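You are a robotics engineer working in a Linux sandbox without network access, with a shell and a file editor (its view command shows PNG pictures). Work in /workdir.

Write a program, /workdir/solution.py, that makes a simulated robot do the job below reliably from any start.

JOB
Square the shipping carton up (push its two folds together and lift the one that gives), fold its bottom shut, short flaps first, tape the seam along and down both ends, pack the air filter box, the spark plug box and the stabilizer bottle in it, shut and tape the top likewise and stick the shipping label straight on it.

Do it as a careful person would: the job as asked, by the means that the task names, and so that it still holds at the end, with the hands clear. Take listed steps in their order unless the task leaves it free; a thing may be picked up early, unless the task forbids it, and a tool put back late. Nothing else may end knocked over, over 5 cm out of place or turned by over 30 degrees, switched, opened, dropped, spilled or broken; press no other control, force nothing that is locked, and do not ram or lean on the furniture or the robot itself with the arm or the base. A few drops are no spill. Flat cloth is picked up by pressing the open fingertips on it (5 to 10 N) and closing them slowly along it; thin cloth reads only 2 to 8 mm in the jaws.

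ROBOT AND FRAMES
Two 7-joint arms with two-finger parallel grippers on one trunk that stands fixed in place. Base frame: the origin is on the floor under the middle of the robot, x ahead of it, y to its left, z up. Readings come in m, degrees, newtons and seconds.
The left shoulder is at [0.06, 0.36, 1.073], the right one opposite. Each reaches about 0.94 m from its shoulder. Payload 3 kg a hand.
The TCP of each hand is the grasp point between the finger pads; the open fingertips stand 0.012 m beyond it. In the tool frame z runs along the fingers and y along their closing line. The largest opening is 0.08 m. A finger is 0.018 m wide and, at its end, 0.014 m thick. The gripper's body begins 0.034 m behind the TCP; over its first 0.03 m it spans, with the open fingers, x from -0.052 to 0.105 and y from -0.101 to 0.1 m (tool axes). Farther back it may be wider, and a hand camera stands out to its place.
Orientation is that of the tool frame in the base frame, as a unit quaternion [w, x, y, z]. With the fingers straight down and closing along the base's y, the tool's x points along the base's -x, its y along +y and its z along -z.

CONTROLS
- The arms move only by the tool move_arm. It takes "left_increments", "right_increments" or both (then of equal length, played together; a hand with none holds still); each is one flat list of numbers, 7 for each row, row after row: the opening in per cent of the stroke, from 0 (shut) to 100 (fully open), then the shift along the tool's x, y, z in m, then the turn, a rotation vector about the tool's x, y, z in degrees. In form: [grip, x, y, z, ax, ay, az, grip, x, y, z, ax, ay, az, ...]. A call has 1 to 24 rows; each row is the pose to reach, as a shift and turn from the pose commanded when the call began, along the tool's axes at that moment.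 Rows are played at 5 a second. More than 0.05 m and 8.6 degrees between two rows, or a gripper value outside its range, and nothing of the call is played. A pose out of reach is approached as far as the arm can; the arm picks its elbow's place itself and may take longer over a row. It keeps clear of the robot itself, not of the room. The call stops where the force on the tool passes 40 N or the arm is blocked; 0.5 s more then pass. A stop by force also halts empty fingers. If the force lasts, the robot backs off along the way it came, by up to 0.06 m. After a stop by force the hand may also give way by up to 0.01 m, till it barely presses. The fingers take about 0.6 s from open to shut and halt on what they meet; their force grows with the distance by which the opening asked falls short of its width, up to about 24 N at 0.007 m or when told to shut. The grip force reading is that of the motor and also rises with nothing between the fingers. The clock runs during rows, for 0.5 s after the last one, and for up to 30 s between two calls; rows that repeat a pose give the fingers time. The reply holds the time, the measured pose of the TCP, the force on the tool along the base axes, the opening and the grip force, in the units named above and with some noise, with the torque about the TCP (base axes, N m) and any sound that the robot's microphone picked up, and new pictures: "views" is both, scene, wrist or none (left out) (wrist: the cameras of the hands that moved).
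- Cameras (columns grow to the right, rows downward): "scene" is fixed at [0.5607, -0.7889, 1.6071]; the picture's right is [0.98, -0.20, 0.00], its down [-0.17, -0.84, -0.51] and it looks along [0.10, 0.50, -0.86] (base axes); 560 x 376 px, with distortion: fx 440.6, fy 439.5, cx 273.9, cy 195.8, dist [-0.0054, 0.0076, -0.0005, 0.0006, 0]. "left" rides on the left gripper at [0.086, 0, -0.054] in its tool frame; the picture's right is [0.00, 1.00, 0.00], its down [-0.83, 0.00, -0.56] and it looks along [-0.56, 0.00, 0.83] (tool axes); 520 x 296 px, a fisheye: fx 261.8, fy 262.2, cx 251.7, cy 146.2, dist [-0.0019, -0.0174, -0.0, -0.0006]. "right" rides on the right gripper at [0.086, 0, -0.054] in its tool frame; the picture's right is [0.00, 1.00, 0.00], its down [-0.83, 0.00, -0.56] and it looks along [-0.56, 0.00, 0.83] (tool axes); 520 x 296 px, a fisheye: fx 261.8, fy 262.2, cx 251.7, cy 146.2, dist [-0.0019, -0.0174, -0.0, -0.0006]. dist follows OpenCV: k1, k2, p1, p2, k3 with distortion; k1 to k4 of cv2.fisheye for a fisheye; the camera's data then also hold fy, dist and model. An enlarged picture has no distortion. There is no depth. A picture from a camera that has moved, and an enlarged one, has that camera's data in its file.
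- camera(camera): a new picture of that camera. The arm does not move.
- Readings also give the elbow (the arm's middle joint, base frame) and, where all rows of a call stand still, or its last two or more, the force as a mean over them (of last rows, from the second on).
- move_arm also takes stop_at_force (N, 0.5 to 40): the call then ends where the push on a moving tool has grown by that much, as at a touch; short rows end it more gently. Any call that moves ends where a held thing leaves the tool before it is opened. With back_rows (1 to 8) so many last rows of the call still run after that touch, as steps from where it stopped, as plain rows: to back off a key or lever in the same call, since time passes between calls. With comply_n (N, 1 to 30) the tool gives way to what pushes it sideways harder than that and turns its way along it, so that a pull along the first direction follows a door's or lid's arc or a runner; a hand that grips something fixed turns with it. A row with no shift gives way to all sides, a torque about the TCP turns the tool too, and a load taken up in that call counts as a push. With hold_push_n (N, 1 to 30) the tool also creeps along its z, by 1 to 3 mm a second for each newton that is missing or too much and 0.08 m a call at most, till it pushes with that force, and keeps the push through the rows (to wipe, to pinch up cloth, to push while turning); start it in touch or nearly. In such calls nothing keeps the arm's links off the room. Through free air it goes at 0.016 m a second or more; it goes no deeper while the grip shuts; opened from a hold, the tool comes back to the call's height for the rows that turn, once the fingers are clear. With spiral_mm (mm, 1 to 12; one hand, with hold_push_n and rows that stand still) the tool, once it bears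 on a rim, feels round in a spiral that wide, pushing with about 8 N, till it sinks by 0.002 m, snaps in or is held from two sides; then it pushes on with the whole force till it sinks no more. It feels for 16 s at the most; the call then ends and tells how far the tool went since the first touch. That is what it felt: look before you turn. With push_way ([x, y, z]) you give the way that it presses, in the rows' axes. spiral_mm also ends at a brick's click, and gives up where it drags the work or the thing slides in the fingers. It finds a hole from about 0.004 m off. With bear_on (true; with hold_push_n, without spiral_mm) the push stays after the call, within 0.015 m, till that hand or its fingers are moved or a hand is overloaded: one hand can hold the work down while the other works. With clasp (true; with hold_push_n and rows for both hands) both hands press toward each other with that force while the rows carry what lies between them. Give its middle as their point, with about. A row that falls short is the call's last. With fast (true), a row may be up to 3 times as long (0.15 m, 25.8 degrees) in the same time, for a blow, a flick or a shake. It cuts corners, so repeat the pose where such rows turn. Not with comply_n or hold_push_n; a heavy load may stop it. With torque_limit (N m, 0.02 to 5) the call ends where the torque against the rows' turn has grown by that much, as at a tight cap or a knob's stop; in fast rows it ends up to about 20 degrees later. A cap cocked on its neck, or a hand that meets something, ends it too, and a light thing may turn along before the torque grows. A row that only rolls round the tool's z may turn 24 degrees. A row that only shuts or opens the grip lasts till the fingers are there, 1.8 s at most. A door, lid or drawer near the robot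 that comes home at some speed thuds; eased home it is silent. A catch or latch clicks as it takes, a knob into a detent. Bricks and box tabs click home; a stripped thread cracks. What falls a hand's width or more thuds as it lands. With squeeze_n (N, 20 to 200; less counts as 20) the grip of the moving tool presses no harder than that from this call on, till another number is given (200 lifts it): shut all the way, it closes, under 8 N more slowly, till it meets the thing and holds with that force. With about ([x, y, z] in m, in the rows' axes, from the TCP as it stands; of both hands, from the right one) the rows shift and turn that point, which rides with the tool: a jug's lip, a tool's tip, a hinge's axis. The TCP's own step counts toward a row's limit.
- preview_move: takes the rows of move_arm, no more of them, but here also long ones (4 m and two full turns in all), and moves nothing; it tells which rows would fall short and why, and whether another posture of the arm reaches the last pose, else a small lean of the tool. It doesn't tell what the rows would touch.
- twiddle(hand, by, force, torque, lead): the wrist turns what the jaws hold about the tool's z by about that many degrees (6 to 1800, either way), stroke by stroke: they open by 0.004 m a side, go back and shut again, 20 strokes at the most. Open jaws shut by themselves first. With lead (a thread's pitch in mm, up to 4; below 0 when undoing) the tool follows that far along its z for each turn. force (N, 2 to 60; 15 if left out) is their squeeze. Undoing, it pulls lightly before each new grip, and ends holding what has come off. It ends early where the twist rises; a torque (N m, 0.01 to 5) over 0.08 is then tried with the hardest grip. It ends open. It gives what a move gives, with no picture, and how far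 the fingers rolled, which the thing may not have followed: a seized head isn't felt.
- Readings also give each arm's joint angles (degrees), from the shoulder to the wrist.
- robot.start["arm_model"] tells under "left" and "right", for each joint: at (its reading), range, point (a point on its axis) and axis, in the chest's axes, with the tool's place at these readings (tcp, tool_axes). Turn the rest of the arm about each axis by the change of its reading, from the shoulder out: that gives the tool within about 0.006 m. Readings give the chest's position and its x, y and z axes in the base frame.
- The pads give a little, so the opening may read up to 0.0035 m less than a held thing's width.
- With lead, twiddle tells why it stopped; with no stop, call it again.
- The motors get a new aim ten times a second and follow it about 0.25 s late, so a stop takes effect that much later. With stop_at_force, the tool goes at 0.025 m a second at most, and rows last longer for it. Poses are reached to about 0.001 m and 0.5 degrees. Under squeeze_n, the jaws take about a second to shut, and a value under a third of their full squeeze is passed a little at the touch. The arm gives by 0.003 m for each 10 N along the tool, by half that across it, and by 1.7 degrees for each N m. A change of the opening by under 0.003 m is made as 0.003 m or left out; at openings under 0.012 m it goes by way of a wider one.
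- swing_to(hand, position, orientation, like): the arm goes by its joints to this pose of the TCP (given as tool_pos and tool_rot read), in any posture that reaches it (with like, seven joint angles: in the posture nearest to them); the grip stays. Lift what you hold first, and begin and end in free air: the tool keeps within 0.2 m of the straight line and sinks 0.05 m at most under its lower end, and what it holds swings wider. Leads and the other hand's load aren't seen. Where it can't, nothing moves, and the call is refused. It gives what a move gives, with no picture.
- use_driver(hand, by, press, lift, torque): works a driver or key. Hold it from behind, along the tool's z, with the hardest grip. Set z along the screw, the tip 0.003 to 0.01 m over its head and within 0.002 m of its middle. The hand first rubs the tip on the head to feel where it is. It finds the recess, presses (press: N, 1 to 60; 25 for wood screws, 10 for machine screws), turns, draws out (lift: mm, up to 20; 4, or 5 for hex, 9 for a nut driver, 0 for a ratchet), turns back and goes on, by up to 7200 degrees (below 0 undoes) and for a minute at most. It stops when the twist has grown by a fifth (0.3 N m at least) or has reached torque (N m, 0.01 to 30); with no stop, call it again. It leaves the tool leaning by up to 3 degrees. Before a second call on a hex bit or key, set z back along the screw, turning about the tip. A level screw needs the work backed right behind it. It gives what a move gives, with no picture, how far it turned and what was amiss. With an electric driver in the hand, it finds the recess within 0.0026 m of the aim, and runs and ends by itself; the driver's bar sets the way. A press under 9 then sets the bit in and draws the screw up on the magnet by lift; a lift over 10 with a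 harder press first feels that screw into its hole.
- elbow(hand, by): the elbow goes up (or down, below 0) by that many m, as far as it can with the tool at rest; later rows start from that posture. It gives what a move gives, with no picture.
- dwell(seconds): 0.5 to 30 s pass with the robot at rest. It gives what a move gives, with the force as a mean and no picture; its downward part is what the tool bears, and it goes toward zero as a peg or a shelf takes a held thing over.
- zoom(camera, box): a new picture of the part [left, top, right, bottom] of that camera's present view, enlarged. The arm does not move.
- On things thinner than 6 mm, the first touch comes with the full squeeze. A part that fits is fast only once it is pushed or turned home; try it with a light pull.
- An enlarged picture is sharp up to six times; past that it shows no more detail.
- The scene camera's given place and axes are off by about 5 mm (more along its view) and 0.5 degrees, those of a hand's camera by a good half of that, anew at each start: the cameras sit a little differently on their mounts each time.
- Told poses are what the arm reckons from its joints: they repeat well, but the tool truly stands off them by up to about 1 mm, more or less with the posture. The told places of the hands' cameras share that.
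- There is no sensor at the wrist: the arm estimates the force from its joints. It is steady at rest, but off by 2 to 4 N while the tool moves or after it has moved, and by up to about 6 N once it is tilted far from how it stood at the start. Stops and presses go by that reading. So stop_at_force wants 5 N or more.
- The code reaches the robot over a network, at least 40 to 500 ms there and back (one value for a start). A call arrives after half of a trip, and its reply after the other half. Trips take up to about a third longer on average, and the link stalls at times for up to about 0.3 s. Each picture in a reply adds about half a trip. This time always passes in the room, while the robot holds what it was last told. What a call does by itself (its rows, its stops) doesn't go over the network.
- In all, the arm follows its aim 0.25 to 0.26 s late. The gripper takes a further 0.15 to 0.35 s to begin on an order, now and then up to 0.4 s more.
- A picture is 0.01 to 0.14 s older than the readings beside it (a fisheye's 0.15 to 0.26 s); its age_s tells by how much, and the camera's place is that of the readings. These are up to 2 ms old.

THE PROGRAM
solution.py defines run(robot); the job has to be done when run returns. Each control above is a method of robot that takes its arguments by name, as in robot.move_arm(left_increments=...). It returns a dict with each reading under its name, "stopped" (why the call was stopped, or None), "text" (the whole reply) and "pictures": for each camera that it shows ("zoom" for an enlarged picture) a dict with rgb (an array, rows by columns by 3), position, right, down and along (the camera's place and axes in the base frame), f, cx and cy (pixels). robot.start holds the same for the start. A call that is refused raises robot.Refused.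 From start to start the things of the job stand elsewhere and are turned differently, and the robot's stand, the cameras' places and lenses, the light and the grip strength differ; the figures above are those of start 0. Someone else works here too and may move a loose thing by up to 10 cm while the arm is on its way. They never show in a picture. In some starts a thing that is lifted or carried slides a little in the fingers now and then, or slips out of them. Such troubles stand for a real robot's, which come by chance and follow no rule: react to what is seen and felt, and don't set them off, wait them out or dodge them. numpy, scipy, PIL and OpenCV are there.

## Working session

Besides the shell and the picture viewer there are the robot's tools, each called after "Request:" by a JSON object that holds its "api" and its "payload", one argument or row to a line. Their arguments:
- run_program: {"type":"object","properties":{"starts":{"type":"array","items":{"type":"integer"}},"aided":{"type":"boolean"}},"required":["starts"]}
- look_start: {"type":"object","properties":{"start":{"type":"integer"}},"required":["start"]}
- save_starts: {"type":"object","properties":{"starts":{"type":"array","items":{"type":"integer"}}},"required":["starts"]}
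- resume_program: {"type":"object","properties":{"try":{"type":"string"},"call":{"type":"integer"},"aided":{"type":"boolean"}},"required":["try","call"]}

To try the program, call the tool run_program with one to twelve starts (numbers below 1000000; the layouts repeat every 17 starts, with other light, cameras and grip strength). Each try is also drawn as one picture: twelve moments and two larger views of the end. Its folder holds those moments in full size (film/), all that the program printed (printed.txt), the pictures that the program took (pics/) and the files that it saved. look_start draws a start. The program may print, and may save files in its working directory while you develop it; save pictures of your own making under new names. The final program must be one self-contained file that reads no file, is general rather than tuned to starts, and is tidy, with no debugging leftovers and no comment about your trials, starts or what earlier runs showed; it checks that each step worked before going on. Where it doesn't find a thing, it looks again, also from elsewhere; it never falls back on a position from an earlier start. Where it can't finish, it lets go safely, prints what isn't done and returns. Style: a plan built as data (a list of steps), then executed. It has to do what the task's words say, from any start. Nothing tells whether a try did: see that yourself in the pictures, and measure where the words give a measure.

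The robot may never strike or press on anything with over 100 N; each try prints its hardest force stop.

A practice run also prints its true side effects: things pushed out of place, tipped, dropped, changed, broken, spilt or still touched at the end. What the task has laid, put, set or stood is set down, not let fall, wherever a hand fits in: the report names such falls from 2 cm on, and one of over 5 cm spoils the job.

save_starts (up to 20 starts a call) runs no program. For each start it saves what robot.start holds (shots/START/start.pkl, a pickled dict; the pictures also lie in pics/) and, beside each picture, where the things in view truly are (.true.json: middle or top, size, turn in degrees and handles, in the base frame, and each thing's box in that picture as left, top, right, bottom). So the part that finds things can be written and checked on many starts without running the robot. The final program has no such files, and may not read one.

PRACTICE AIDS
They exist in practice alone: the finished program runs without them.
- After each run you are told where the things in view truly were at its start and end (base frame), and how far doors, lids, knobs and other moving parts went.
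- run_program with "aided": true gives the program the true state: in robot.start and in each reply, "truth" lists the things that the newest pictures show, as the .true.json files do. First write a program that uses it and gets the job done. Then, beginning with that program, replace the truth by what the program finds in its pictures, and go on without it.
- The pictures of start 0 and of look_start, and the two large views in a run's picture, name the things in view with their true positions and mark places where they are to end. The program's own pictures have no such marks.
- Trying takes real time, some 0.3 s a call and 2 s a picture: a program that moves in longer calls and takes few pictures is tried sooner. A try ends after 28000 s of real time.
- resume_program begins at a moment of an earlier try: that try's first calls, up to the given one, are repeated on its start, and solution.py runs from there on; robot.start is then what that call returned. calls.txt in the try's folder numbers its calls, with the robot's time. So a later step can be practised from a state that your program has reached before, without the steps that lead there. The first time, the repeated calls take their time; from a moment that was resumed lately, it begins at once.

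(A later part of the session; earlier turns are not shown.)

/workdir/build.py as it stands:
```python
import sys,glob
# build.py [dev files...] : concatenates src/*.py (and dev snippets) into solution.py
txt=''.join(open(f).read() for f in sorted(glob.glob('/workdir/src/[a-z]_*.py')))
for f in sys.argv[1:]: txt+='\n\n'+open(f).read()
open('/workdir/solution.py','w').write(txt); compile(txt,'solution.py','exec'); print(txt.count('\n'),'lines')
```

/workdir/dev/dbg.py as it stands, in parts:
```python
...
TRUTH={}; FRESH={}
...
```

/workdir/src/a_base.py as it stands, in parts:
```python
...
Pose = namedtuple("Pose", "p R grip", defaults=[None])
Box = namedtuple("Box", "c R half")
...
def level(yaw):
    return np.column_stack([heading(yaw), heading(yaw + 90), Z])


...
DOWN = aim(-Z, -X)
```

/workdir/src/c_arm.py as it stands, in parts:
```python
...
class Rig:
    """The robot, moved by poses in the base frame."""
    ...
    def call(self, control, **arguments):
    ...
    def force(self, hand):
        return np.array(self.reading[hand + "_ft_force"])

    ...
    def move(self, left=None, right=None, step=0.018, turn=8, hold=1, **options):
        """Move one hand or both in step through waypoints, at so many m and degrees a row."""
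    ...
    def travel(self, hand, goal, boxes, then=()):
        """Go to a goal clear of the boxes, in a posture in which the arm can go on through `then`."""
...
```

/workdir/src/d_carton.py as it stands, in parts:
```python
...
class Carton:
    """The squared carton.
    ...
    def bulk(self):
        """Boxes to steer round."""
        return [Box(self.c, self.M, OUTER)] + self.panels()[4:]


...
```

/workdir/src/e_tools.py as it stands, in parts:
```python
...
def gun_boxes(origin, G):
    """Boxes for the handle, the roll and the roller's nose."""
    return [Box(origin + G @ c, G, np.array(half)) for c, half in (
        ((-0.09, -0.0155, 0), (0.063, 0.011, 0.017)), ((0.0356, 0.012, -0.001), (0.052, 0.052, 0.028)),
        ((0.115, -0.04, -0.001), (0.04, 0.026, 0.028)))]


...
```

Request:
{"api": "resume_program", "payload": {
  "try": "064_start14",
  "call": 395,
  "aided": true
}}

```text
start 14: the program crashed; ended at 829 s after 14 calls; force stops 0; side effects: pk label is still touched; picture: runs/066_start14/film.png
truly, at the start (base frame, m): shipping carton middle [0.665, -0.193, 0.742], turned -93.0 degrees; air filter box middle [0.626, 0.103, 0.756], turned 55.0 degrees; shipping carton inside top [0.62, -0.191, 0.818], turned -93.0 degrees; spark plug box middle [0.751, 0.049, 0.753], turned 20.0 degrees; stabilizer bottle middle [0.834, 0.151, 0.779], turned 73.0 degrees; shipping label middle [0.865, 0.033, 0.815], turned -108.0 degrees; shipping carton back bottom flap middle [0.568, -0.338, 0.751], turned to 0.0 degrees (shut 90.0, open 0.0); shipping carton front bottom flap middle [0.576, -0.189, 0.742], turned to 0.0 degrees (shut 90.0, open 0.0); shipping carton left bottom flap middle [0.581, -0.154, 0.748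], turned to 0.0 degrees (shut 90.0, open 0.0); shipping carton back wall middle [0.657, -0.343, 0.751], turned to 178.0 degrees (shut 90.0, open 0.0); shipping carton right bottom flap middle [0.571, -0.374, 0.744], turned to -0.0 degrees (shut 90.0, open 0.0); shipping carton left wall middle [0.666, -0.158, 0.748], turned to 2.0 degrees (shut 90.0, open 0.0); shipping carton right wall middle [0.655, -0.378, 0.744], turned to 2.0 degrees (shut 90.0, open 0.0); shipping carton back top flap middle [0.746, -0.347, 0.751], turned to 0.0 degrees (shut 90.0, open 0.0); shipping carton front top flap middle [0.753, -0.198, 0.742], turned to 0.0 degrees (shut 90.0, open 0.0); shipping carton left top flap middle [0.751, -0.162, 0.748], turned to 0.0 degrees (shut 90.0, open 0.0)
truly, at the end (base frame, m): shipping carton middle [0.677, -0.176, 0.792], turned 0.0 degrees; shipping label middle [0.665, -0.22, 0.864], turned -90.0 degrees; shipping carton left top flap middle [0.604, -0.253, 0.839], turned to 90.0 degrees (shut 90.0, open 0.0); shipping carton front top flap middle [0.677, -0.214, 0.843], turned to 90.3 degrees (shut 90.0, open 0.0); shipping carton back top flap middle [0.678, -0.291, 0.843], turned to 90.2 degrees (shut 90.0, open 0.0); shipping carton left wall middle [0.566, -0.254, 0.792], turned to 89.8 degrees (shut 90.0, open 0.0); shipping carton right top flap middle [0.751, -0.252, 0.839], turned to 90.0 degrees (shut 90.0, open 0.0); shipping carton back wall middle [0.678, -0.33, 0.792], turned to 90.2 degrees (shut 90.0, open 0.0); shipping carton right wall middle [0.79, -0.252, 0.792], turned to 89.8 degrees (shut 90.0, open 0.0); shipping carton right bottom flap middle [0.751, -0.252, 0.745], turned to 89.7 degrees (shut 90.0, open 0.0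); red tape gun middle [0.802, -0.516, 0.769], turned -15.0 degrees; carton leaflet middle [1.103, -0.222, 0.873], turned -93.0 degrees; label feeder middle [0.889, 0.025, 0.777], turned -108.0 degrees
truly, parts that move: shipping carton back bottom flap turns from 90 (shut) to 0 (open) degrees: 0 at the start, 0 to 90 on the way, 90 at the end; shipping carton front bottom flap turns from 90 (shut) to 0 (open) degrees: 0 at the start, 0 to 0 on the way, 0 at the end; shipping carton left bottom flap turns from 90 (shut) to 0 (open) degrees: 0 at the start, 0 to 0 on the way, 0 at the end; shipping carton back wall turns from 90 (shut) to 0 (open) degrees: 178 at the start, 90.2 to 178 on the way, 90.2 at the end; shipping carton right bottom flap turns from 90 (shut) to 0 (open) degrees: -0 at the start, -0 to 89.7 on the way, 89.7 at the end; shipping carton left wall turns from 90 (shut) to 0 (open) degrees: 2 at the start, 2 to 89.8 on the way, 89.8 at the end; shipping carton right wall turns from 90 (shut) to 0 (open) degrees: 2 at the start, 2 to 89.8 on the way, 89.8 at the end; shipping carton back top flap turns from 90 (shut) to 0 (open) degrees: 0 at the start, 0 to 90.2 on the way, 90.2 at the end
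0.099 [0.67, -0.22, 0.865] -90.0 19 [0.845, 0.885] [ 1.4  0.2 -1.4] 0.0004 [-0.3  0.   3.2] [0. 0.] [0.676, -0.176, 0.792]
0.102 [0.667, -0.219, 0.865] -90.0 19 [0.845, 0.885] [ 1.5 -0.1 -1.3] 0.0004 [-0.3  0.   3.2] [0. 0.] [0.676, -0.176, 0.792]
0.105 [0.664, -0.22, 0.864] -90.0 19 [0.845, 0.884] [ 1.5  0.6 -1. ] 0.0004 [-0.3  0.   3.1] [0. 0.] [0.676, -0.176, 0.792]
0.108 [0.662, -0.22, 0.865] -90.0 19 [0.845, 0.885] [ 2.3  0.6 -0.9] 0.0004 [-0.2 -0.1  3.1] [0. 0.] [0.676, -0.176, 0.792]
0.112 [0.657, -0.22, 0.865] -90.0 19 [0.845, 0.885] [ 2.7  1.5 -0.7] 0.0004 [-0.2  0.1  3.2] [0. 0.] [0.676, -0.176, 0.792]
back [0.665, -0.22, 0.86] -90.0 5 [0.845, 0.875] [ 1.5  1.1 -1.1] 0.0004 [-0.2  0.   3.2] [0. 0.] [0.677, -0.176, 0.792]
Traceback (most recent call last):
  File "solution.py", line 658, in run
    g.move(right=[shifted(g.told['right'],0.05*Z-0.03*Y),shifted(pr(0.09),0.08*out-0.05*Y),shifted(pr(0.04),0.04*out)],step=0.03); lab(g,'over'); show(g)
    ~~~~~~^^^^^^^^^^^^^^^^^^^^^^^^^^^^^^^^^^^^^^^^^^^^^^^^^^^^^^^^^^^^^^^^^^^^^^^^^^^^^^^^^^^^^^^^^^^^^^^^^^^^^^^^^^^^^^^^^^^^^^^
  File "solution.py", line 349, in move
    return self.play({hand: r[1:] + r[-1:] * hold for hand, r in rows.items()}, **options)
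           ~~~~~~~~~^^^^^^^^^^^^^^^^^^^^^^^^^^^^^^^^^^^^^^^^^^^^^^^^^^^^^^^^^^^^^^^^^^^^^^
  File "solution.py", line 335, in play
    raise Trouble(f"the {' and '.join(short)} arm stopped short ({stopped or 'out of reach'})")
<run_path>.Trouble: the right arm stopped short (out of reach)
```

```bash
cd /workdir && cat > /tmp/e.py <<'E'
fixed=[Box(np.array([0.889,0.025,0.7775]),level(-108),np.array([.06,.06,.04]))]+gun_boxes(np.array([0.802,-0.516,0.769]),level(-15))
def lab(g,tag):
    g.call('camera',camera='right'); t=FRESH.get('shipping label') or {}; print(tag,t.get('centre'),t.get('yaw'),t.get('tilt'),t.get('foot_top_z'),g.force('right').round(1),TRUTH.get('shipping carton',{}).get('centre'))
def run(robot):
    g=Rig(robot)
    K=Carton([0.677,-0.2525,0.7922],level(0),(90,)*4,(90,)*4)
    g.travel('left',Pose(np.array([0.5,0.2,1.08]),DOWN,100),K.bulk()+fixed)
    L=np.array([0.668,-0.219,0.8454+0.0123])
    pr=lambda s,h,d=0: Pose(L+s*X+h*Z+d*Y,DOWN,25)
    g.travel('right',pr(0.038,0.02),K.bulk()+fixed); lab(g,'over')
    for h in(0.002,0,-0.002,-0.004): g.move(right=pr(0.038,h),step=0.004,hold=3); lab(g,h)
    g.move(right=[pr(0.038,0.01),pr(-0.038,0.01),pr(-0.038,0.001)],step=0.01,hold=2); lab(g,'near')
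    g.move(right=pr(-0.038,-0.0015),step=0.003,hold=2); lab(g,'light')
    for d in(0.004,0.008,0.012): g.move(right=pr(-0.038,-0.0015,d),step=0.002,hold=2); lab(g,d)
    g.move(right=pr(-0.038,0.08)); lab(g,'end')
E
python3 build.py dev/dbg.py /tmp/e.py
```

```text
656 lines
```

Request:
{"api": "resume_program", "payload": {
  "try": "064_start14",
  "call": 413,
  "aided": true
}}

```text
start 14: the program ran to its end; ended at 862 s after 24 calls; force stops 0; side effects: none; picture: runs/067_start14/film.png
truly, at the start (base frame, m): shipping carton middle [0.665, -0.193, 0.742], turned -93.0 degrees; air filter box middle [0.626, 0.103, 0.756], turned 55.0 degrees; shipping carton inside top [0.62, -0.191, 0.818], turned -93.0 degrees; spark plug box middle [0.751, 0.049, 0.753], turned 20.0 degrees; stabilizer bottle middle [0.834, 0.151, 0.779], turned 73.0 degrees; shipping label middle [0.865, 0.033, 0.815], turned -108.0 degrees; shipping carton back bottom flap middle [0.568, -0.338, 0.751], turned to 0.0 degrees (shut 90.0, open 0.0); shipping carton front bottom flap middle [0.576, -0.189, 0.742], turned to 0.0 degrees (shut 90.0, open 0.0); shipping carton left bottom flap middle [0.581, -0.154, 0.748], turned to 0.0 degrees (shut 90.0, open 0.0); shipping carton back wall middle [0.657, -0.343, 0.751], turned to 178.0 degrees (shut 90.0, open 0.0); shipping carton right bottom flap middle [0.571, -0.374, 0.744], turned to -0.0 degrees (shut 90.0, open 0.0); shipping carton left wall middle [0.666, -0.158, 0.748], turned to 2.0 degrees (shut 90.0, open 0.0); shipping carton right wall middle [0.655, -0.378, 0.744], turned to 2.0 degrees (shut 90.0, open 0.0); shipping carton back top flap middle [0.746, -0.347, 0.751], turned to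 0.0 degrees (shut 90.0, open 0.0); shipping carton front top flap middle [0.753, -0.198, 0.742], turned to 0.0 degrees (shut 90.0, open 0.0); shipping carton left top flap middle [0.751, -0.162, 0.748], turned to 0.0 degrees (shut 90.0, open 0.0)
truly, at the end (base frame, m): shipping carton middle [0.678, -0.168, 0.792], turned -2.0 degrees; shipping label middle [0.668, -0.212, 0.845], turned -92.0 degrees; shipping carton left top flap middle [0.602, -0.243, 0.839], turned to 90.0 degrees (shut 90.0, open 0.0); shipping carton front top flap middle [0.677, -0.207, 0.843], turned to 90.3 degrees (shut 90.0, open 0.0); shipping carton back top flap middle [0.675, -0.284, 0.843], turned to 90.2 degrees (shut 90.0, open 0.0); shipping carton right top flap middle [0.75, -0.248, 0.839], turned to 90.0 degrees (shut 90.0, open 0.0); shipping carton left wall middle [0.564, -0.242, 0.792], turned to 89.8 degrees (shut 90.0, open 0.0); shipping carton back wall middle [0.674, -0.322, 0.792], turned to 90.2 degrees (shut 90.0, open 0.0); label feeder middle [0.889, 0.025, 0.777], turned -108.0 degrees; red tape gun middle [0.802, -0.516, 0.769], turned -15.0 degrees
truly, parts that move: shipping carton back bottom flap turns from 90 (shut) to 0 (open) degrees: 0 at the start, 0 to 0 on the way, 0 at the end; shipping carton front bottom flap turns from 90 (shut) to 0 (open) degrees: 0 at the start, 0 to 0 on the way, 0 at the end; shipping carton left bottom flap turns from 90 (shut) to 0 (open) degrees: 0 at the start, 0 to 0 on the way, 0 at the end; shipping carton back wall turns from 90 (shut) to 0 (open) degrees: 178 at the start, 90.2 to 178 on the way, 90.2 at the end; shipping carton right bottom flap turns from 90 (shut) to 0 (open) degrees: -0 at the start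, -0 to -0 on the way, -0 at the end; shipping carton left wall turns from 90 (shut) to 0 (open) degrees: 2 at the start, 2 to 89.8 on the way, 89.8 at the end; shipping carton right wall turns from 90 (shut) to 0 (open) degrees: 2 at the start, 2 to 89.8 on the way, 89.8 at the end; shipping carton back top flap turns from 90 (shut) to 0 (open) degrees: 0 at the start, 0 to 90.2 on the way, 90.2 at the end
over [0.668, -0.219, 0.845] -90.0 0 [0.845, 0.846] [1.2 1.  2.4] [0.677, -0.175, 0.792]
0.002 [0.668, -0.219, 0.845] -90.0 0 [0.845, 0.846] [0.6 0.3 2.6] [0.677, -0.175, 0.792]
0 [0.668, -0.219, 0.845] -90.0 0 [0.845, 0.846] [0.5 0.2 3. ] [0.677, -0.175, 0.792]
-0.002 [0.668, -0.219, 0.845] -90.0 0 [0.845, 0.846] [-1.2  0.   6.6] [0.677, -0.175, 0.792]
-0.004 [0.668, -0.219, 0.845] -90.0 0 [0.845, 0.846] [-3.  -0.6 10.6] [0.677, -0.175, 0.792]
near [0.668, -0.219, 0.845] -90.0 0 [0.845, 0.846] [0.3 0.  2.5] [0.677, -0.175, 0.792]
light [0.668, -0.219, 0.845] -90.0 0 [0.845, 0.846] [-0.4  0.2  5.2] [0.677, -0.175, 0.792]
0.004 [0.668, -0.218, 0.845] -91.0 0 [0.845, 0.846] [ 0.8 -2.   5. ] [0.677, -0.174, 0.792]
0.008 [0.668, -0.215, 0.845] -92.0 0 [0.845, 0.846] [ 0.6 -2.3  4.9] [0.678, -0.171, 0.792]
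0.012 [0.668, -0.212, 0.845] -92.0 0 [0.845, 0.846] [ 1.2 -2.3  4.5] [0.678, -0.168, 0.792]
end [0.668, -0.212, 0.845] -92.0 0 [0.845, 0.846] [0.8 0.5 0.6] [0.678, -0.168, 0.792]
```

```bash
cd /workdir
for r in 011 017 026 045 046; do echo "=== $r"; awk '/^def /{if($0 ~ /def (run|edge|fold|P|W)/) f=1} f' runs/${r}_start14/solution.py | tail -42; done; cut -c1-220 runs/017_start14/printed.txt | head -50
```

```text
=== 011
def run(robot):
    b=Bot(robot)
    a=rot(Z,-93)@X; n=np.cross(Z,a); C=np.array([0.665,-0.193,0.74]); A=C-0.11*a; F=C+0.26*a; B=C+0.11*a
    RR=lambda l: rot(n,-l*np.sign(np.cross(n,-Z)@a))@aim(-Z,-a)
    RL=lambda l: rot(n,l*np.sign(np.cross(n,-Z)@a))@aim(-Z,a)
    E=np.array([0.009,0,0.0123])
    def at(p,R): return (p-R@E,R,60)
    L=RL(8); R=RR(12); hl,hr=0.0030,0.0088
    b.cmd={'left':at(A+0.015*a+hl*Z,L)[:2],'right':at(F-0.015*a+(hr+0.03)*Z,R)[:2]}
    def cfg(t,l,h,s,back=0):
        r=np.radians(t); w=a*np.cos(r)+Z*np.sin(r); o=-a*np.sin(r)+Z*np.cos(r); k=(h-0.0035)/np.sin(r)
        pl=A+s*a+0.0035*Z+k*w+0.0033*o+0.003*a
        pr=B+s*a+0.0035*Z+0.15*w-0.002*a+(0.002*a-0.006*Z if t>50 else 0)+back*a
        return at(pl,RL(l)),at(pr,R)
    seq=[(20,10,0.004,0),(26,15,0.0055,0),(32,22,0.0075,0.005),(40,30,0.010,0.01),(48,38,0.013,0.02),(56,45,0.016,0.03),(64,52,0.024,0.04),(72,58,0.032,0.05),(80,64,0.04,0.05),(90,70,0.045,0.05)]
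    W=[cfg(*s) for s in seq]
    b.move(left=[w[0] for w in W[:5]],right=[w[1] for w in W[:5]],step=0.008,hold=2,views='scene'); b.rep(48)
    b.move(left=[w[0] for w in W[5:]],right=[w[1] for w in W[5:]],step=0.008,hold=2,views='scene'); b.rep(90)
    b.move(right=cfg(*seq[-1],back=0.12)[1],step=0.008,hold=5,views='scene'); b.rep('free')
=== 017
def run(robot):
    b=Bot(robot)
    a=rot(Z,-93)@X; n=np.cross(Z,a); C=np.array([0.665,-0.193,0.74]); A=C-0.11*a; F=C+0.26*a; B=C+0.11*a
    RR=lambda l: rot(n,-l*np.sign(np.cross(n,-Z)@a))@aim(-Z,-a)
    RL=lambda l: rot(n,l*np.sign(np.cross(n,-Z)@a))@aim(-Z,a)
    E=np.array([0.009,0,0.0123])
    def at(p,R): return (p-R@E,R,60)
    R=RR(12)
    def cfg(t,s=0.05,r0=0.15):
        r=np.radians(t); w=a*np.cos(r)+Z*np.sin(r)
        return at(B+s*a+0.0035*Z+r0*w-0.006*Z,R)
    b.cmd['right']=cfg(90)[:2]; b.grip={'left':60,'right':60}
    p,RLq=b.cmd['left']
    b.move(left=[(p-0.03*a+0.02*Z,RLq),(p-0.12*a+0.15*Z,RL(40))],step=0.03,views='scene'); b.rep('left away')
    for t in(100,110,120,130,140,150):
        b.move(right=cfg(t),step=0.008,hold=2,views='scene'); b.rep(t)
    for t in(130,110,90,70):
        p,_,_=cfg(t); b.move(right=(p+0.02*Z+0.03*a,R),step=0.015,hold=2,views='scene'); b.rep(t)
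    b.move(right=(p+0.1*Z+0.08*a,R),step=0.015,hold=2,views='scene'); b.rep('free')
    b.dwell(10); b.cam('scene'); b.rep('later')
=== 026
def run(robot):
    b=Bot(robot); b.grip={'left':60,'right':60}
    a=rot(Z,-92)@X; n=np.cross(Z,a); c=np.array([0.655,-0.260,0.815]); M0=np.column_stack([a,Z,-n])
    b.move(left=([0.62,-0.02,1.03],aim([0,-1,-1],Z)),right=([0.64,-0.48,1.05],aim([0,1,-1],Z)))
    do_tip(b,c,M0,c,np.array([0,0.02,0]),-48,p=13)
=== 045
def run(robot):
    b=Bot(robot); b.grip={'left':100,'right':100}
    c=np.array([0.702,-0.25,0.8665]); M0=np.column_stack([X,-Y,-Z]); M1=rot(Y,90)@M0
    c1=np.array([0.67,-0.25,0.853]); pa=cpath(c,M0,c1,M1,n=14)
    (PL,RL),(PR,RR)=clasp(c,Y,-0.055*X+0.012*Z,rot(Y,-40)@Z,sq=0.005)
    L=held(pa,PL,RL,50); R=held(pa,PR,RR,50)
    b.move(left=[sh(L[0],0.04*Y+0.14*Z),sh(L[0],0.02*Y)],right=[sh(R[0],-0.04*Y+0.14*Z),sh(R[0],-0.02*Y)],hold=1); b.show('pre'); print(b.q('left'),b.q('right'))
    b.move(left=L[0],right=R[0],step=0.006,hold=2,views='both'); b.rep('clasp')
    b.move(left=L[1],right=R[1],step=0.006,hold=2,views='both'); b.rep('lift')
    b.move(left=L[2:9],right=R[2:9],step=0.01,turn=4,hold=0,views='both'); b.rep('half')
    b.move(left=L[9:],right=R[9:],step=0.006,turn=4,hold=2,views='both'); b.rep('down'); print(b.q('left'),b.q('right'))
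    b.move(left=[sh(L[-1],0.02*Y),sh(L[-1],0.08*Y+0.05*Z)],right=[sh(R[-1],-0.02*Y),sh(R[-1],-0.15*Y+0.1*Z)],step=0.02,hold=1,views='both'); b.rep('free')
    b.move(right=(np.array([0.5,-0.55,1.1]),DOWN,100))
    p=35; z=X*cs(p)[0]-Z*cs(p)[1]; Rp=aim(z,Z); P=c1+[-0.1265+0.013,0.0767,0.06]
    M2=rot(Z,90)@rot(Y,90)@M1; pb=cpath(c1,M1,np.array([0.66,-0.25,0.79]),M2,n=14); W=held(pb,P,Rp,0)
    b.move(left=[(P+[-0.08,0.12,0.08],rot(Z,-45)@Rp,60),(P-0.05*z,Rp,60)],hold=2,views='wrist'); b.brief('left'); print(b.q('left'))
    b.move(left=(P,Rp,60),step=0.02,hold=1); b.move(left=(P,Rp,0),hold=4,views='both'); b.rep('pinch')
    for k in(1,5,9,13):
        b.move(left=W[k:k+4],step=0.02,turn=5,hold=1,views='both'); b.rep(k)
    b.move(left=[(W[-1][0],W[-1][1],50)]*3+[(W[-1][0]-0.06*W[-1][1][:,2],W[-1][1],50)],hold=2,views='both'); b.rep('free'); print(b.q('left'))
=== 046
def run(robot):
    b=Bot(robot); b.grip={'left':50,'right':100}
    M0=np.column_stack([X,-Y,-Z]); M1=rot(Y,90)@M0; c1=np.array([0.671,-0.25,0.853])
    p=35; z=X*cs(p)[0]-Z*cs(p)[1]; Rp=aim(z,Z); P=c1+[-0.1265+0.013,0.0767,0.06]
    M2=rot(Z,90)@rot(Y,90)@M1; pb=cpath(c1,M1,np.array([0.66,-0.25,0.79]),M2,n=14); W=held(pb,P,Rp,0)
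    b.move(left=(b.cmd['left'][0]+[-0.05,0.1,0.1],None,60))
    b.swing('left',P+[-0.07,0.08,0.10],Rp,like=[50,38,0,100,-80,40,-60]); b.show('swing'); print(b.q('left'))
    b.move(left=(P-0.05*z,Rp,60),hold=2,views='wrist'); b.brief('left'); print(b.q('left'))
    b.move(left=(P,Rp,60),step=0.02,hold=1); b.move(left=(P,Rp,0),hold=4,views='both'); b.rep('pinch')
    for k in(1,5,9,13):
        b.move(left=W[k:k+4],step=0.02,turn=5,hold=1,views='both'); b.rep(k)
    b.move(left=[(W[-1][0],W[-1][1],50)]*3+[(W[-1][0]-0.06*W[-1][1][:,2],W[-1][1],50)],hold=2,views='both'); b.rep('free'); print(b.q('left'))
left away t=30.7 | l [0.6749 0.0031 0.9314] e1/0 F[ 1.6  1.5 -0.2] g48.0 | r [ 0.6574 -0.3647  0.9042] e7/0 F[ 1.  -1.1 11. ] g47.9
    bbf=0 btf=0 bw=89 fbf=0 lbf=0 ltf=0 lw=91 rbf=-0 rtf=-0 rw=91 [0.662, -0.245, 0.742] -93.0 0 bw [0.662, -0.243, 0.895]
100 t=32.5 | l [0.6752 0.0018 0.9317] e2/0 F[ 1.2  1.3 -0.4] g48.0 | r [ 0.6589 -0.338   0.9024] e7/0 F[ 0.9  1.  12.4] g47.9
    bbf=0 btf=0 bw=79 fbf=0 lbf=0 ltf=0 lw=101 rbf=-0 rtf=-0 rw=101 [0.662, -0.245, 0.742] -93.0 0 bw [0.663, -0.216, 0.893]
110 t=34.3 | l [0.6753 0.0019 0.9317] e2/0 F[ 1.2  1.3 -0.3] g48.0 | r [ 0.6605 -0.3113  0.8951] e7/0 F[ 2.9  3.2 10.4] g47.9
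    bbf=0 btf=0 bw=68 fbf=0 lbf=0 ltf=0 lw=112 rbf=-0 rtf=-0 rw=112 [0.662, -0.245, 0.742] -93.0 0 bw [0.664, -0.19, 0.885]
120 t=36.1 | l [0.6753 0.0019 0.9317] e2/0 F[ 1.2  1.3 -0.3] g48.0 | r [ 0.6617 -0.2869  0.8834] e7/0 F[ 1.7  4.4 10.2] g48.0
    bbf=0 btf=0 bw=58 fbf=0 lbf=0 ltf=0 lw=122 rbf=-0 rtf=-0 rw=122 [0.662, -0.245, 0.742] -93.0 0 bw [0.666, -0.166, 0.873]
130 t=37.9 | l [0.6754 0.0017 0.9316] e2/0 F[ 0.9  1.4 -0.2] g48.0 | r [ 0.6616 -0.2678  0.8633] e1/0 F[ 0.5 -0.2  1.7] g48.0
    bbf=0 btf=0 bw=45 fbf=0 lbf=0 ltf=0 lw=135 rbf=-0 rtf=-0 rw=135 [0.661, -0.252, 0.742] -93.0 0 bw [0.666, -0.147, 0.852]
140 t=39.7 | l [0.6748 0.0018 0.9321] e2/0 F[ 0.8  1.5 -0.2] g48.0 | r [ 0.667  -0.2545  0.8624] e20/0 F[-0.3 -8.3 33. ] g48.0
    bbf=0 btf=0 bw=45 fbf=0 lbf=0 ltf=0 lw=135 rbf=-0 rtf=-0 rw=135 [0.664, -0.239, 0.742] -93.0 0 bw [0.669, -0.133, 0.851]
150 t=40.6 | l [0.6755 0.0027 0.9319] e1/0 F[1.4 1.6 0.9] g48.0 | r [ 0.6682 -0.2538  0.8629] e0/0 F[-0.4  0.   4.4] g48.0 STOP stopped in row 2 (right hand): the force on the tool passed its limit at 52 N (the readings 
    bbf=0 btf=0 bw=45 fbf=0 lbf=0 ltf=0 lw=135 rbf=-0 rtf=-0 rw=135 [0.664, -0.238, 0.742] -92.0 0 bw [0.669, -0.132, 0.851]
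130 t=42.4 | l [0.6753 0.0019 0.9317] e2/0 F[0.8 1.6 1.5] g48.0 | r [ 0.6586 -0.2983  0.8822] e1/0 F[1.1 2.  2.1] g47.9
    bbf=0 btf=0 bw=57 fbf=0 lbf=0 ltf=0 lw=123 rbf=-0 rtf=-0 rw=123 [0.656, -0.257, 0.742] -92.0 0 bw [0.659, -0.176, 0.871]
110 t=44.2 | l [0.6753 0.0017 0.9317] e2/0 F[0.5 1.8 2.1] g48.0 | r [ 0.6559 -0.3439  0.9082] e2/0 F[0.4 1.4 1. ] g48.0
    bbf=0 btf=0 bw=81 fbf=0 lbf=0 ltf=0 lw=99 rbf=-0 rtf=-0 rw=99 [0.655, -0.257, 0.742] -92.0 0 bw [0.656, -0.233, 0.894]
90 t=46.0 | l [0.6753 0.0018 0.9316] e2/0 F[0.6 1.8 2.1] g48.0 | r [ 0.653  -0.3943  0.9165] e2/0 F[0.3 0.3 0.6] g48.0
    bbf=0 btf=0 bw=93 fbf=0 lbf=0 ltf=0 lw=87 rbf=-0 rtf=-0 rw=87 [0.655, -0.257, 0.742] -92.0 0 bw [0.655, -0.264, 0.895]
70 t=47.8 | l [0.6753 0.0018 0.9317] e2/0 F[0.6 1.8 2.1] g48.0 | r [ 0.6505 -0.446   0.9078] e2/0 F[ 0.5  1.1 -0.6] g48.0
    bbf=0 btf=0 bw=93 fbf=0 lbf=0 ltf=0 lw=87 rbf=-0 rtf=-0 rw=87 [0.655, -0.257, 0.742] -92.0 0 bw [0.655, -0.264, 0.895]
free t=50.3 | l [0.6753 0.0018 0.9317] e2/0 F[0.6 1.8 2. ] g48.0 | r [ 0.6475 -0.4956  0.988 ] e2/0 F[-0.4  1.4  0.4] g48.0
    bbf=0 btf=0 bw=93 fbf=0 lbf=0 ltf=0 lw=87 rbf=-0 rw=87 [0.655, -0.257, 0.742] -92.0 0 bw [0.655, -0.264, 0.895]
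later t=60.9 | l [0.6753 0.0019 0.9317] e2/0 F[0.6 1.8 1.9] g48.0 | r [ 0.6475 -0.4955  0.9879] e2/0 F[-0.4  1.3  0.4] g48.0
    bbf=0 btf=0 bw=93 fbf=0 lbf=0 ltf=0 lw=87 rbf=-0 rw=87 [0.655, -0.257, 0.742] -92.0 0 bw [0.655, -0.264, 0.895]
```

```bash
cd /workdir && for r in 008 009 010; do echo "=== $r"; awk '/^def run/{f=1} f' runs/${r}_start14/solution.py | tail -42; cut -c1-200 runs/${r}_start14/printed.txt | head -44; done; echo 011; cut -c1-200 runs/011_start14/printed.txt; cat runs/011_start14/calls.txt | tr '\n' ';'
```

```text
=== 008
def run(robot):
    b=Bot(robot); b.cam('right'); c=b.truth['shipping carton']
    a=rot(Z,c['yaw'])@X; n=np.cross(Z,a); C=np.array(c['centre']); C[2]=0.74; A=C-0.11*a; F=C+0.26*a
    RR=lambda l: rot(n,-l*np.sign(np.cross(n,-Z)@a))@aim(-Z,-a)
    RL=lambda l: rot(n,l*np.sign(np.cross(n,-Z)@a))@aim(-Z,a)
    b.move(left=(A-0.02*a+0.15*Z,RL(0),60),right=(F+0.03*a+0.15*Z,RR(0),60))
    for l in(0,10,20,30,40):
        b.move(left=(A-0.02*a+0.025*Z,RL(l)),right=(F+0.03*a+0.025*Z,RR(l)),step=0.02,hold=2); f0={h:b.force(h)[2] for h in b.cmd}
        o=[]
        for z in(0.009,0.006):
            b.move(left=(A-0.02*a+z*Z,),right=(F+0.03*a+z*Z,),step=0.005,hold=3)
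            o+=[(h,round(b.pose(h)[0][2]-0.74,4),round(b.force(h)[2]-f0[h],1)) for h in b.cmd]
        print(l,[(h,float(u),float(v)) for h,u,v in sorted(o)],b.pose('left')[1][:,2],b.pose('right')[1][:,2])
        b.move(left=(A-0.02*a+0.025*Z,),right=(F+0.03*a+0.025*Z,))
0 [('left', 0.0123, 5.0), ('left', 0.0123, 9.5), ('right', 0.0126, 8.5), ('right', 0.0126, 15.1)] [-0.0001 -0.0028 -1.    ] [ 0.  0. -1.]
10 [('left', 0.0138, 9.2), ('left', 0.0138, 14.2), ('right', 0.0142, 11.4), ('right', 0.0142, 18.0)] [-0.0084 -0.1732 -0.9849] [ 0.0114  0.1703 -0.9853]
20 [('left', 0.0146, 16.3), ('left', 0.0147, 11.0), ('right', 0.0152, 13.1), ('right', 0.0152, 18.5)] [-0.0172 -0.3423 -0.9394] [ 0.0232  0.3328 -0.9427]
30 [('left', 0.0152, 9.2), ('left', 0.0152, 14.5), ('right', 0.0171, 16.6), ('right', 0.0171, 23.1)] [-0.0265 -0.502  -0.8645] [ 0.07    0.4754 -0.877 ]
40 [('left', 0.0152, 10.2), ('left', 0.0152, 16.3), ('right', 0.0186, 21.9), ('right', 0.0199, 18.1)] [-0.0343 -0.646  -0.7626] [ 0.0964  0.6112 -0.7856]
=== 009
def run(robot):
    b=Bot(robot); b.cam('right'); c=b.truth['shipping carton']
    a=rot(Z,c['yaw'])@X; n=np.cross(Z,a); C=np.array(c['centre']); C[2]=0.74; A=C-0.11*a; F=C+0.26*a
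    RR=lambda l: rot(n,-l*np.sign(np.cross(n,-Z)@a))@aim(-Z,-a)
    RL=lambda l: rot(n,l*np.sign(np.cross(n,-Z)@a))@aim(-Z,a)
    E=np.array([0.009,0,0.0123])
    def at(p,R): return (p-R@E,R,60)
    L=RL(8); R=RR(12)
    b.move(left=at(A-0.01*a+0.15*Z,L),right=at(F+0.01*a+0.15*Z,R))
    hl,hr=0.0030,0.0088
    b.move(left=at(A-0.006*a+hl*Z,L),right=at(F+0.006*a+hr*Z,R),step=0.02,hold=2); b.show()
    for k in range(0,6):
        b.move(left=at(A+0.003*k*a+hl*Z,L),right=at(F-0.003*k*a+hr*Z,R),step=0.002,hold=2,views='scene' if k%2 else 'none'); b.show(k); print(b.angles())
    for z in(0.003,0.006,0.01,0.02,0.03):
        b.move(right=at(F-0.003*k*a+(hr+z)*Z,R),step=0.003,hold=2,views='scene'); b.rep(z)
 t=5.6 | l [ 0.6714 -0.0665  0.7537] e0/0 F[ 1.8  1.2 -0.3] g48.0 | r [ 0.6507 -0.4694  0.7587] e1/0 F[ 1.   0.2 -0.4] g48.0
0 t=7.2 | l [ 0.6719 -0.072   0.7536] e1/0 F[ 1.3  0.7 -0.6] g48.0 | r [ 0.6515 -0.4639  0.7591] e1/0 F[ 0.5  0.1 -0.6] g48.0
bbf=0 btf=0 bw=178 ftf=0 lbf=0 ltf=0 lw=2 rbf=-0 rtf=-0 rw=2
1 t=8.6 | l [ 0.6723 -0.0728  0.7536] e3/0 F[1.  6.5 0. ] g48.0 | r [ 0.6514 -0.4633  0.7594] e2/0 F[-0.2 -4.3 -0.3] g48.0
bbf=0 btf=0 bw=178 fbf=0 ftf=0 lbf=0 ltf=0 lw=2 rbf=-0
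2 t=9.9 | l [ 0.6732 -0.0725  0.7534] e6/1 F[ 1.  11.7  0.9] g48.0 | r [ 0.6515 -0.4628  0.7598] e5/0 F[-0.7 -9.5  0.2] g48.0
bbf=0 btf=0 bw=178 fbf=0 ftf=0 lbf=0 ltf=0 lw=2 rbf=-0
3 t=11.3 | l [ 0.6741 -0.0731  0.7536] e9/1 F[ 0.5 15.9  0.8] g48.0 | r [ 0.6516 -0.4629  0.7606] e8/1 F[ -0.8 -13.6  -0.1] g48.0
bbf=0 btf=0 bw=178 fbf=0 ftf=0 lbf=0 ltf=0 lw=2 rbf=-0
4 t=12.7 | l [ 0.6747 -0.0733  0.7535] e12/1 F[ 0.4 22.2  1.6] g48.1 | r [ 0.6514 -0.4629  0.7607] e11/1 F[ -1.1 -19.6  -0.6] g48.0
bbf=0 btf=0 bw=177 fbf=0 ftf=0 lbf=0 ltf=0 lw=3 rbf=-0
5 t=14.1 | l [ 0.6751 -0.0735  0.7535] e15/1 F[ 1.6 27.3  1.5] g48.1 | r [ 0.6516 -0.4629  0.7607] e14/1 F[ -1.4 -24.6  -0.3] g48.0
bbf=0 btf=0 bw=177 fbf=0 ftf=0 lbf=0 ltf=0 lw=3 rbf=-0
0.003 t=15.3 | l [ 0.6752 -0.0735  0.7535] e15/1 F[ 1.7 27.2  1.4] g48.1 | r [ 0.6518 -0.4627  0.7645] e14/1 F[ -1.1 -24.8   0.7] g48.0
    bbf=0 btf=0 bw=176 fbf=0 ftf=0 lbf=0 ltf=0 lw=4 rbf=-0 [0.666, -0.193, 0.742] -93.0 0 bw [0.658, -0.342, 0.756]
0.006 t=16.4 | l [ 0.6752 -0.0736  0.7535] e15/1 F[ 1.6 27.2  1.6] g48.1 | r [ 0.6521 -0.4626  0.7678] e14/1 F[ -0.5 -23.4   1. ] g48.0
    bbf=0 btf=0 bw=175 fbf=0 ftf=0 lbf=0 ltf=0 lw=5 rbf=-0 [0.666, -0.193, 0.742] -93.0 0 bw [0.658, -0.342, 0.759]
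0.01 t=17.9 | l [ 0.6751 -0.0737  0.7535] e15/1 F[ 2.  26.6  1.5] g48.1 | r [ 0.6519 -0.4625  0.7715] e14/1 F[ -0.1 -22.9   1.4] g48.0
    bbf=0 btf=0 bw=173 fbf=0 ftf=0 lbf=0 ltf=0 lw=7 rbf=-0 [0.666, -0.193, 0.742] -93.0 0 bw [0.658, -0.342, 0.763]
0.02 t=19.6 | l [ 0.6748 -0.0743  0.7534] e14/1 F[ 1.8 25.4  1.5] g48.1 | r [ 0.6513 -0.4615  0.7817] e13/1 F[  0.4 -20.8   2.2] g48.0
    bbf=0 btf=0 bw=169 fbf=0 ftf=0 lbf=0 ltf=0 lw=11 rbf=-0 [0.666, -0.194, 0.742] -93.0 0 bw [0.658, -0.341, 0.773]
0.03 t=21.4 | l [ 0.6748 -0.0753  0.7534] e13/1 F[ 0.9 24.   1.2] g48.1 | r [ 0.652  -0.4599  0.7924] e11/1 F[ -0.4 -20.1   3.7] g48.0
    bbf=0 btf=0 bw=165 fbf=0 ftf=0 lbf=0 ltf=0 lw=15 rbf=-0 [0.666, -0.195, 0.742] -93.0 0 bw [0.658, -0.34, 0.784]
=== 010
def run(robot):
    b=Bot(robot)
    a=rot(Z,-93)@X; n=np.cross(Z,a); C=np.array([0.665,-0.193,0.74]); A=C-0.11*a; F=C+0.26*a; B=C+0.11*a
    RR=lambda l: rot(n,-l*np.sign(np.cross(n,-Z)@a))@aim(-Z,-a)
    RL=lambda l: rot(n,l*np.sign(np.cross(n,-Z)@a))@aim(-Z,a)
    E=np.array([0.009,0,0.0123])
    def at(p,R): return (p-R@E,R,60)
    L=RL(8); R=RR(12); hl,hr=0.0030,0.0088
    b.cmd={'left':at(A+0.015*a+hl*Z,L)[:2],'right':at(F-0.015*a+(hr+0.03)*Z,R)[:2]}
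    def fold(t,d=0.0): t=np.radians(t); return B+a*(0.15*np.cos(t)-d)+Z*(0.0035+0.15*np.sin(t))
    def lp(l,d): return at(A+d*a+max(0.003,0.018*np.sin(np.radians(l))+0.001)*Z,RL(l))
    b.move(left=[at(A+0.006*a+hl*Z,L)]*4,right=[at(fold(t,0.006),R) for t in(18,22,26,30)],hold=2,views='scene'); b.rep(30)
    b.move(right=at(fold(30,-0.03),R),step=0.01,hold=8,views='scene'); b.rep('free')
    b.dwell(5); b.cam('scene'); b.rep('5s')
30 t=23.2 | l [ 0.673  -0.0732  0.7534] e6/0 F[ 1.1 10.9 -0.3] g48.1 | r [ 0.6523 -0.4429  0.831 ] e5/0 F[-0.2 -9.3  2.6] g48.0
    bbf=0 btf=0 bw=149 fbf=0 ftf=0 lbf=0 ltf=0 lw=31 rbf=-0 [0.664, -0.193, 0.742] -93.0 0 bw [0.658, -0.322, 0.823]
free t=26.2 | l [ 0.6711 -0.0784  0.7544] e1/0 F[-0.3  0.6  0.5] g48.0 | r [ 0.6505 -0.4738  0.8286] e0/0 F[0.6 1.9 0. ] g48.0
    bbf=0 btf=0 bw=175 fbf=0 ftf=-0 lbf=0 ltf=-0 lw=5 rbf=-0 rw=5 [0.663, -0.199, 0.742] -93.0 0 bw [0.655, -0.348, 0.76]
5s t=32.0 | l [ 0.6711 -0.0784  0.7544] e1/0 F[-0.3  0.6  0.5] g48.0 | r [ 0.6505 -0.4738  0.8286] e0/0 F[0.6 1.9 0.1] g48.0
    bbf=0 btf=0 bw=175 fbf=0 ftf=-0 lbf=0 ltf=-0 lw=5 rbf=-0 rw=5 [0.663, -0.199, 0.742] -93.0 0 bw [0.655, -0.348, 0.76]
011
48 t=24.8 | l [ 0.6717 -0.094   0.7591] e4/0 F[0.1 6.6 0.4] g48.0 | r [ 0.6533 -0.4359  0.868 ] e5/0 F[ 1.  -4.2  3.8] g48.0
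    bbf=0 btf=0 bw=127 fbf=0 lbf=0 ltf=0 lw=53 rbf=-0 bw [0.657, -0.315, 0.866]
90 t=28.5 | l [ 0.6698 -0.1166  0.7819] e2/0 F[1.2 4.1 1.9] g48.0 | r [ 0.6575 -0.3653  0.9042] e7/0 F[ 0.8 -2.  11.3] g47.9
    bbf=0 btf=0 bw=90 fbf=0 lbf=0 ltf=0 lw=90 rbf=-0 rtf=-0 rw=90 [0.662, -0.245, 0.742] -93.0 0 bw [0.662, -0.244, 0.895]
free t=33.1 | l [ 0.6695 -0.1177  0.781 ] e1/0 F[0.5 1.3 1.4] g48.0 | r [ 0.6502 -0.4835  0.8976] e1/0 F[1.8 0.9 0.3] g48.0
    bbf=0 btf=0 bw=144 fbf=0 lbf=0 ltf=0 lw=36 rbf=-0 bw [0.656, -0.35, 0.834]
1 0.1 s camera;2 3.0 s move_arm;3 5.6 s move_arm;4 7.2 s move_arm;5 8.6 s move_arm;6 9.9 s move_arm;7 11.3 s move_arm;8 12.7 s move_arm;9 14.1 s move_arm;10 15.3 s move_arm;11 16.4 s move_arm;12 17.9 s move_arm;13 19.6 s move_arm;14 21.4 s move_arm;15 24.8 s move_arm;16 28.5 s move_arm;17 33.1 s move_arm;
```

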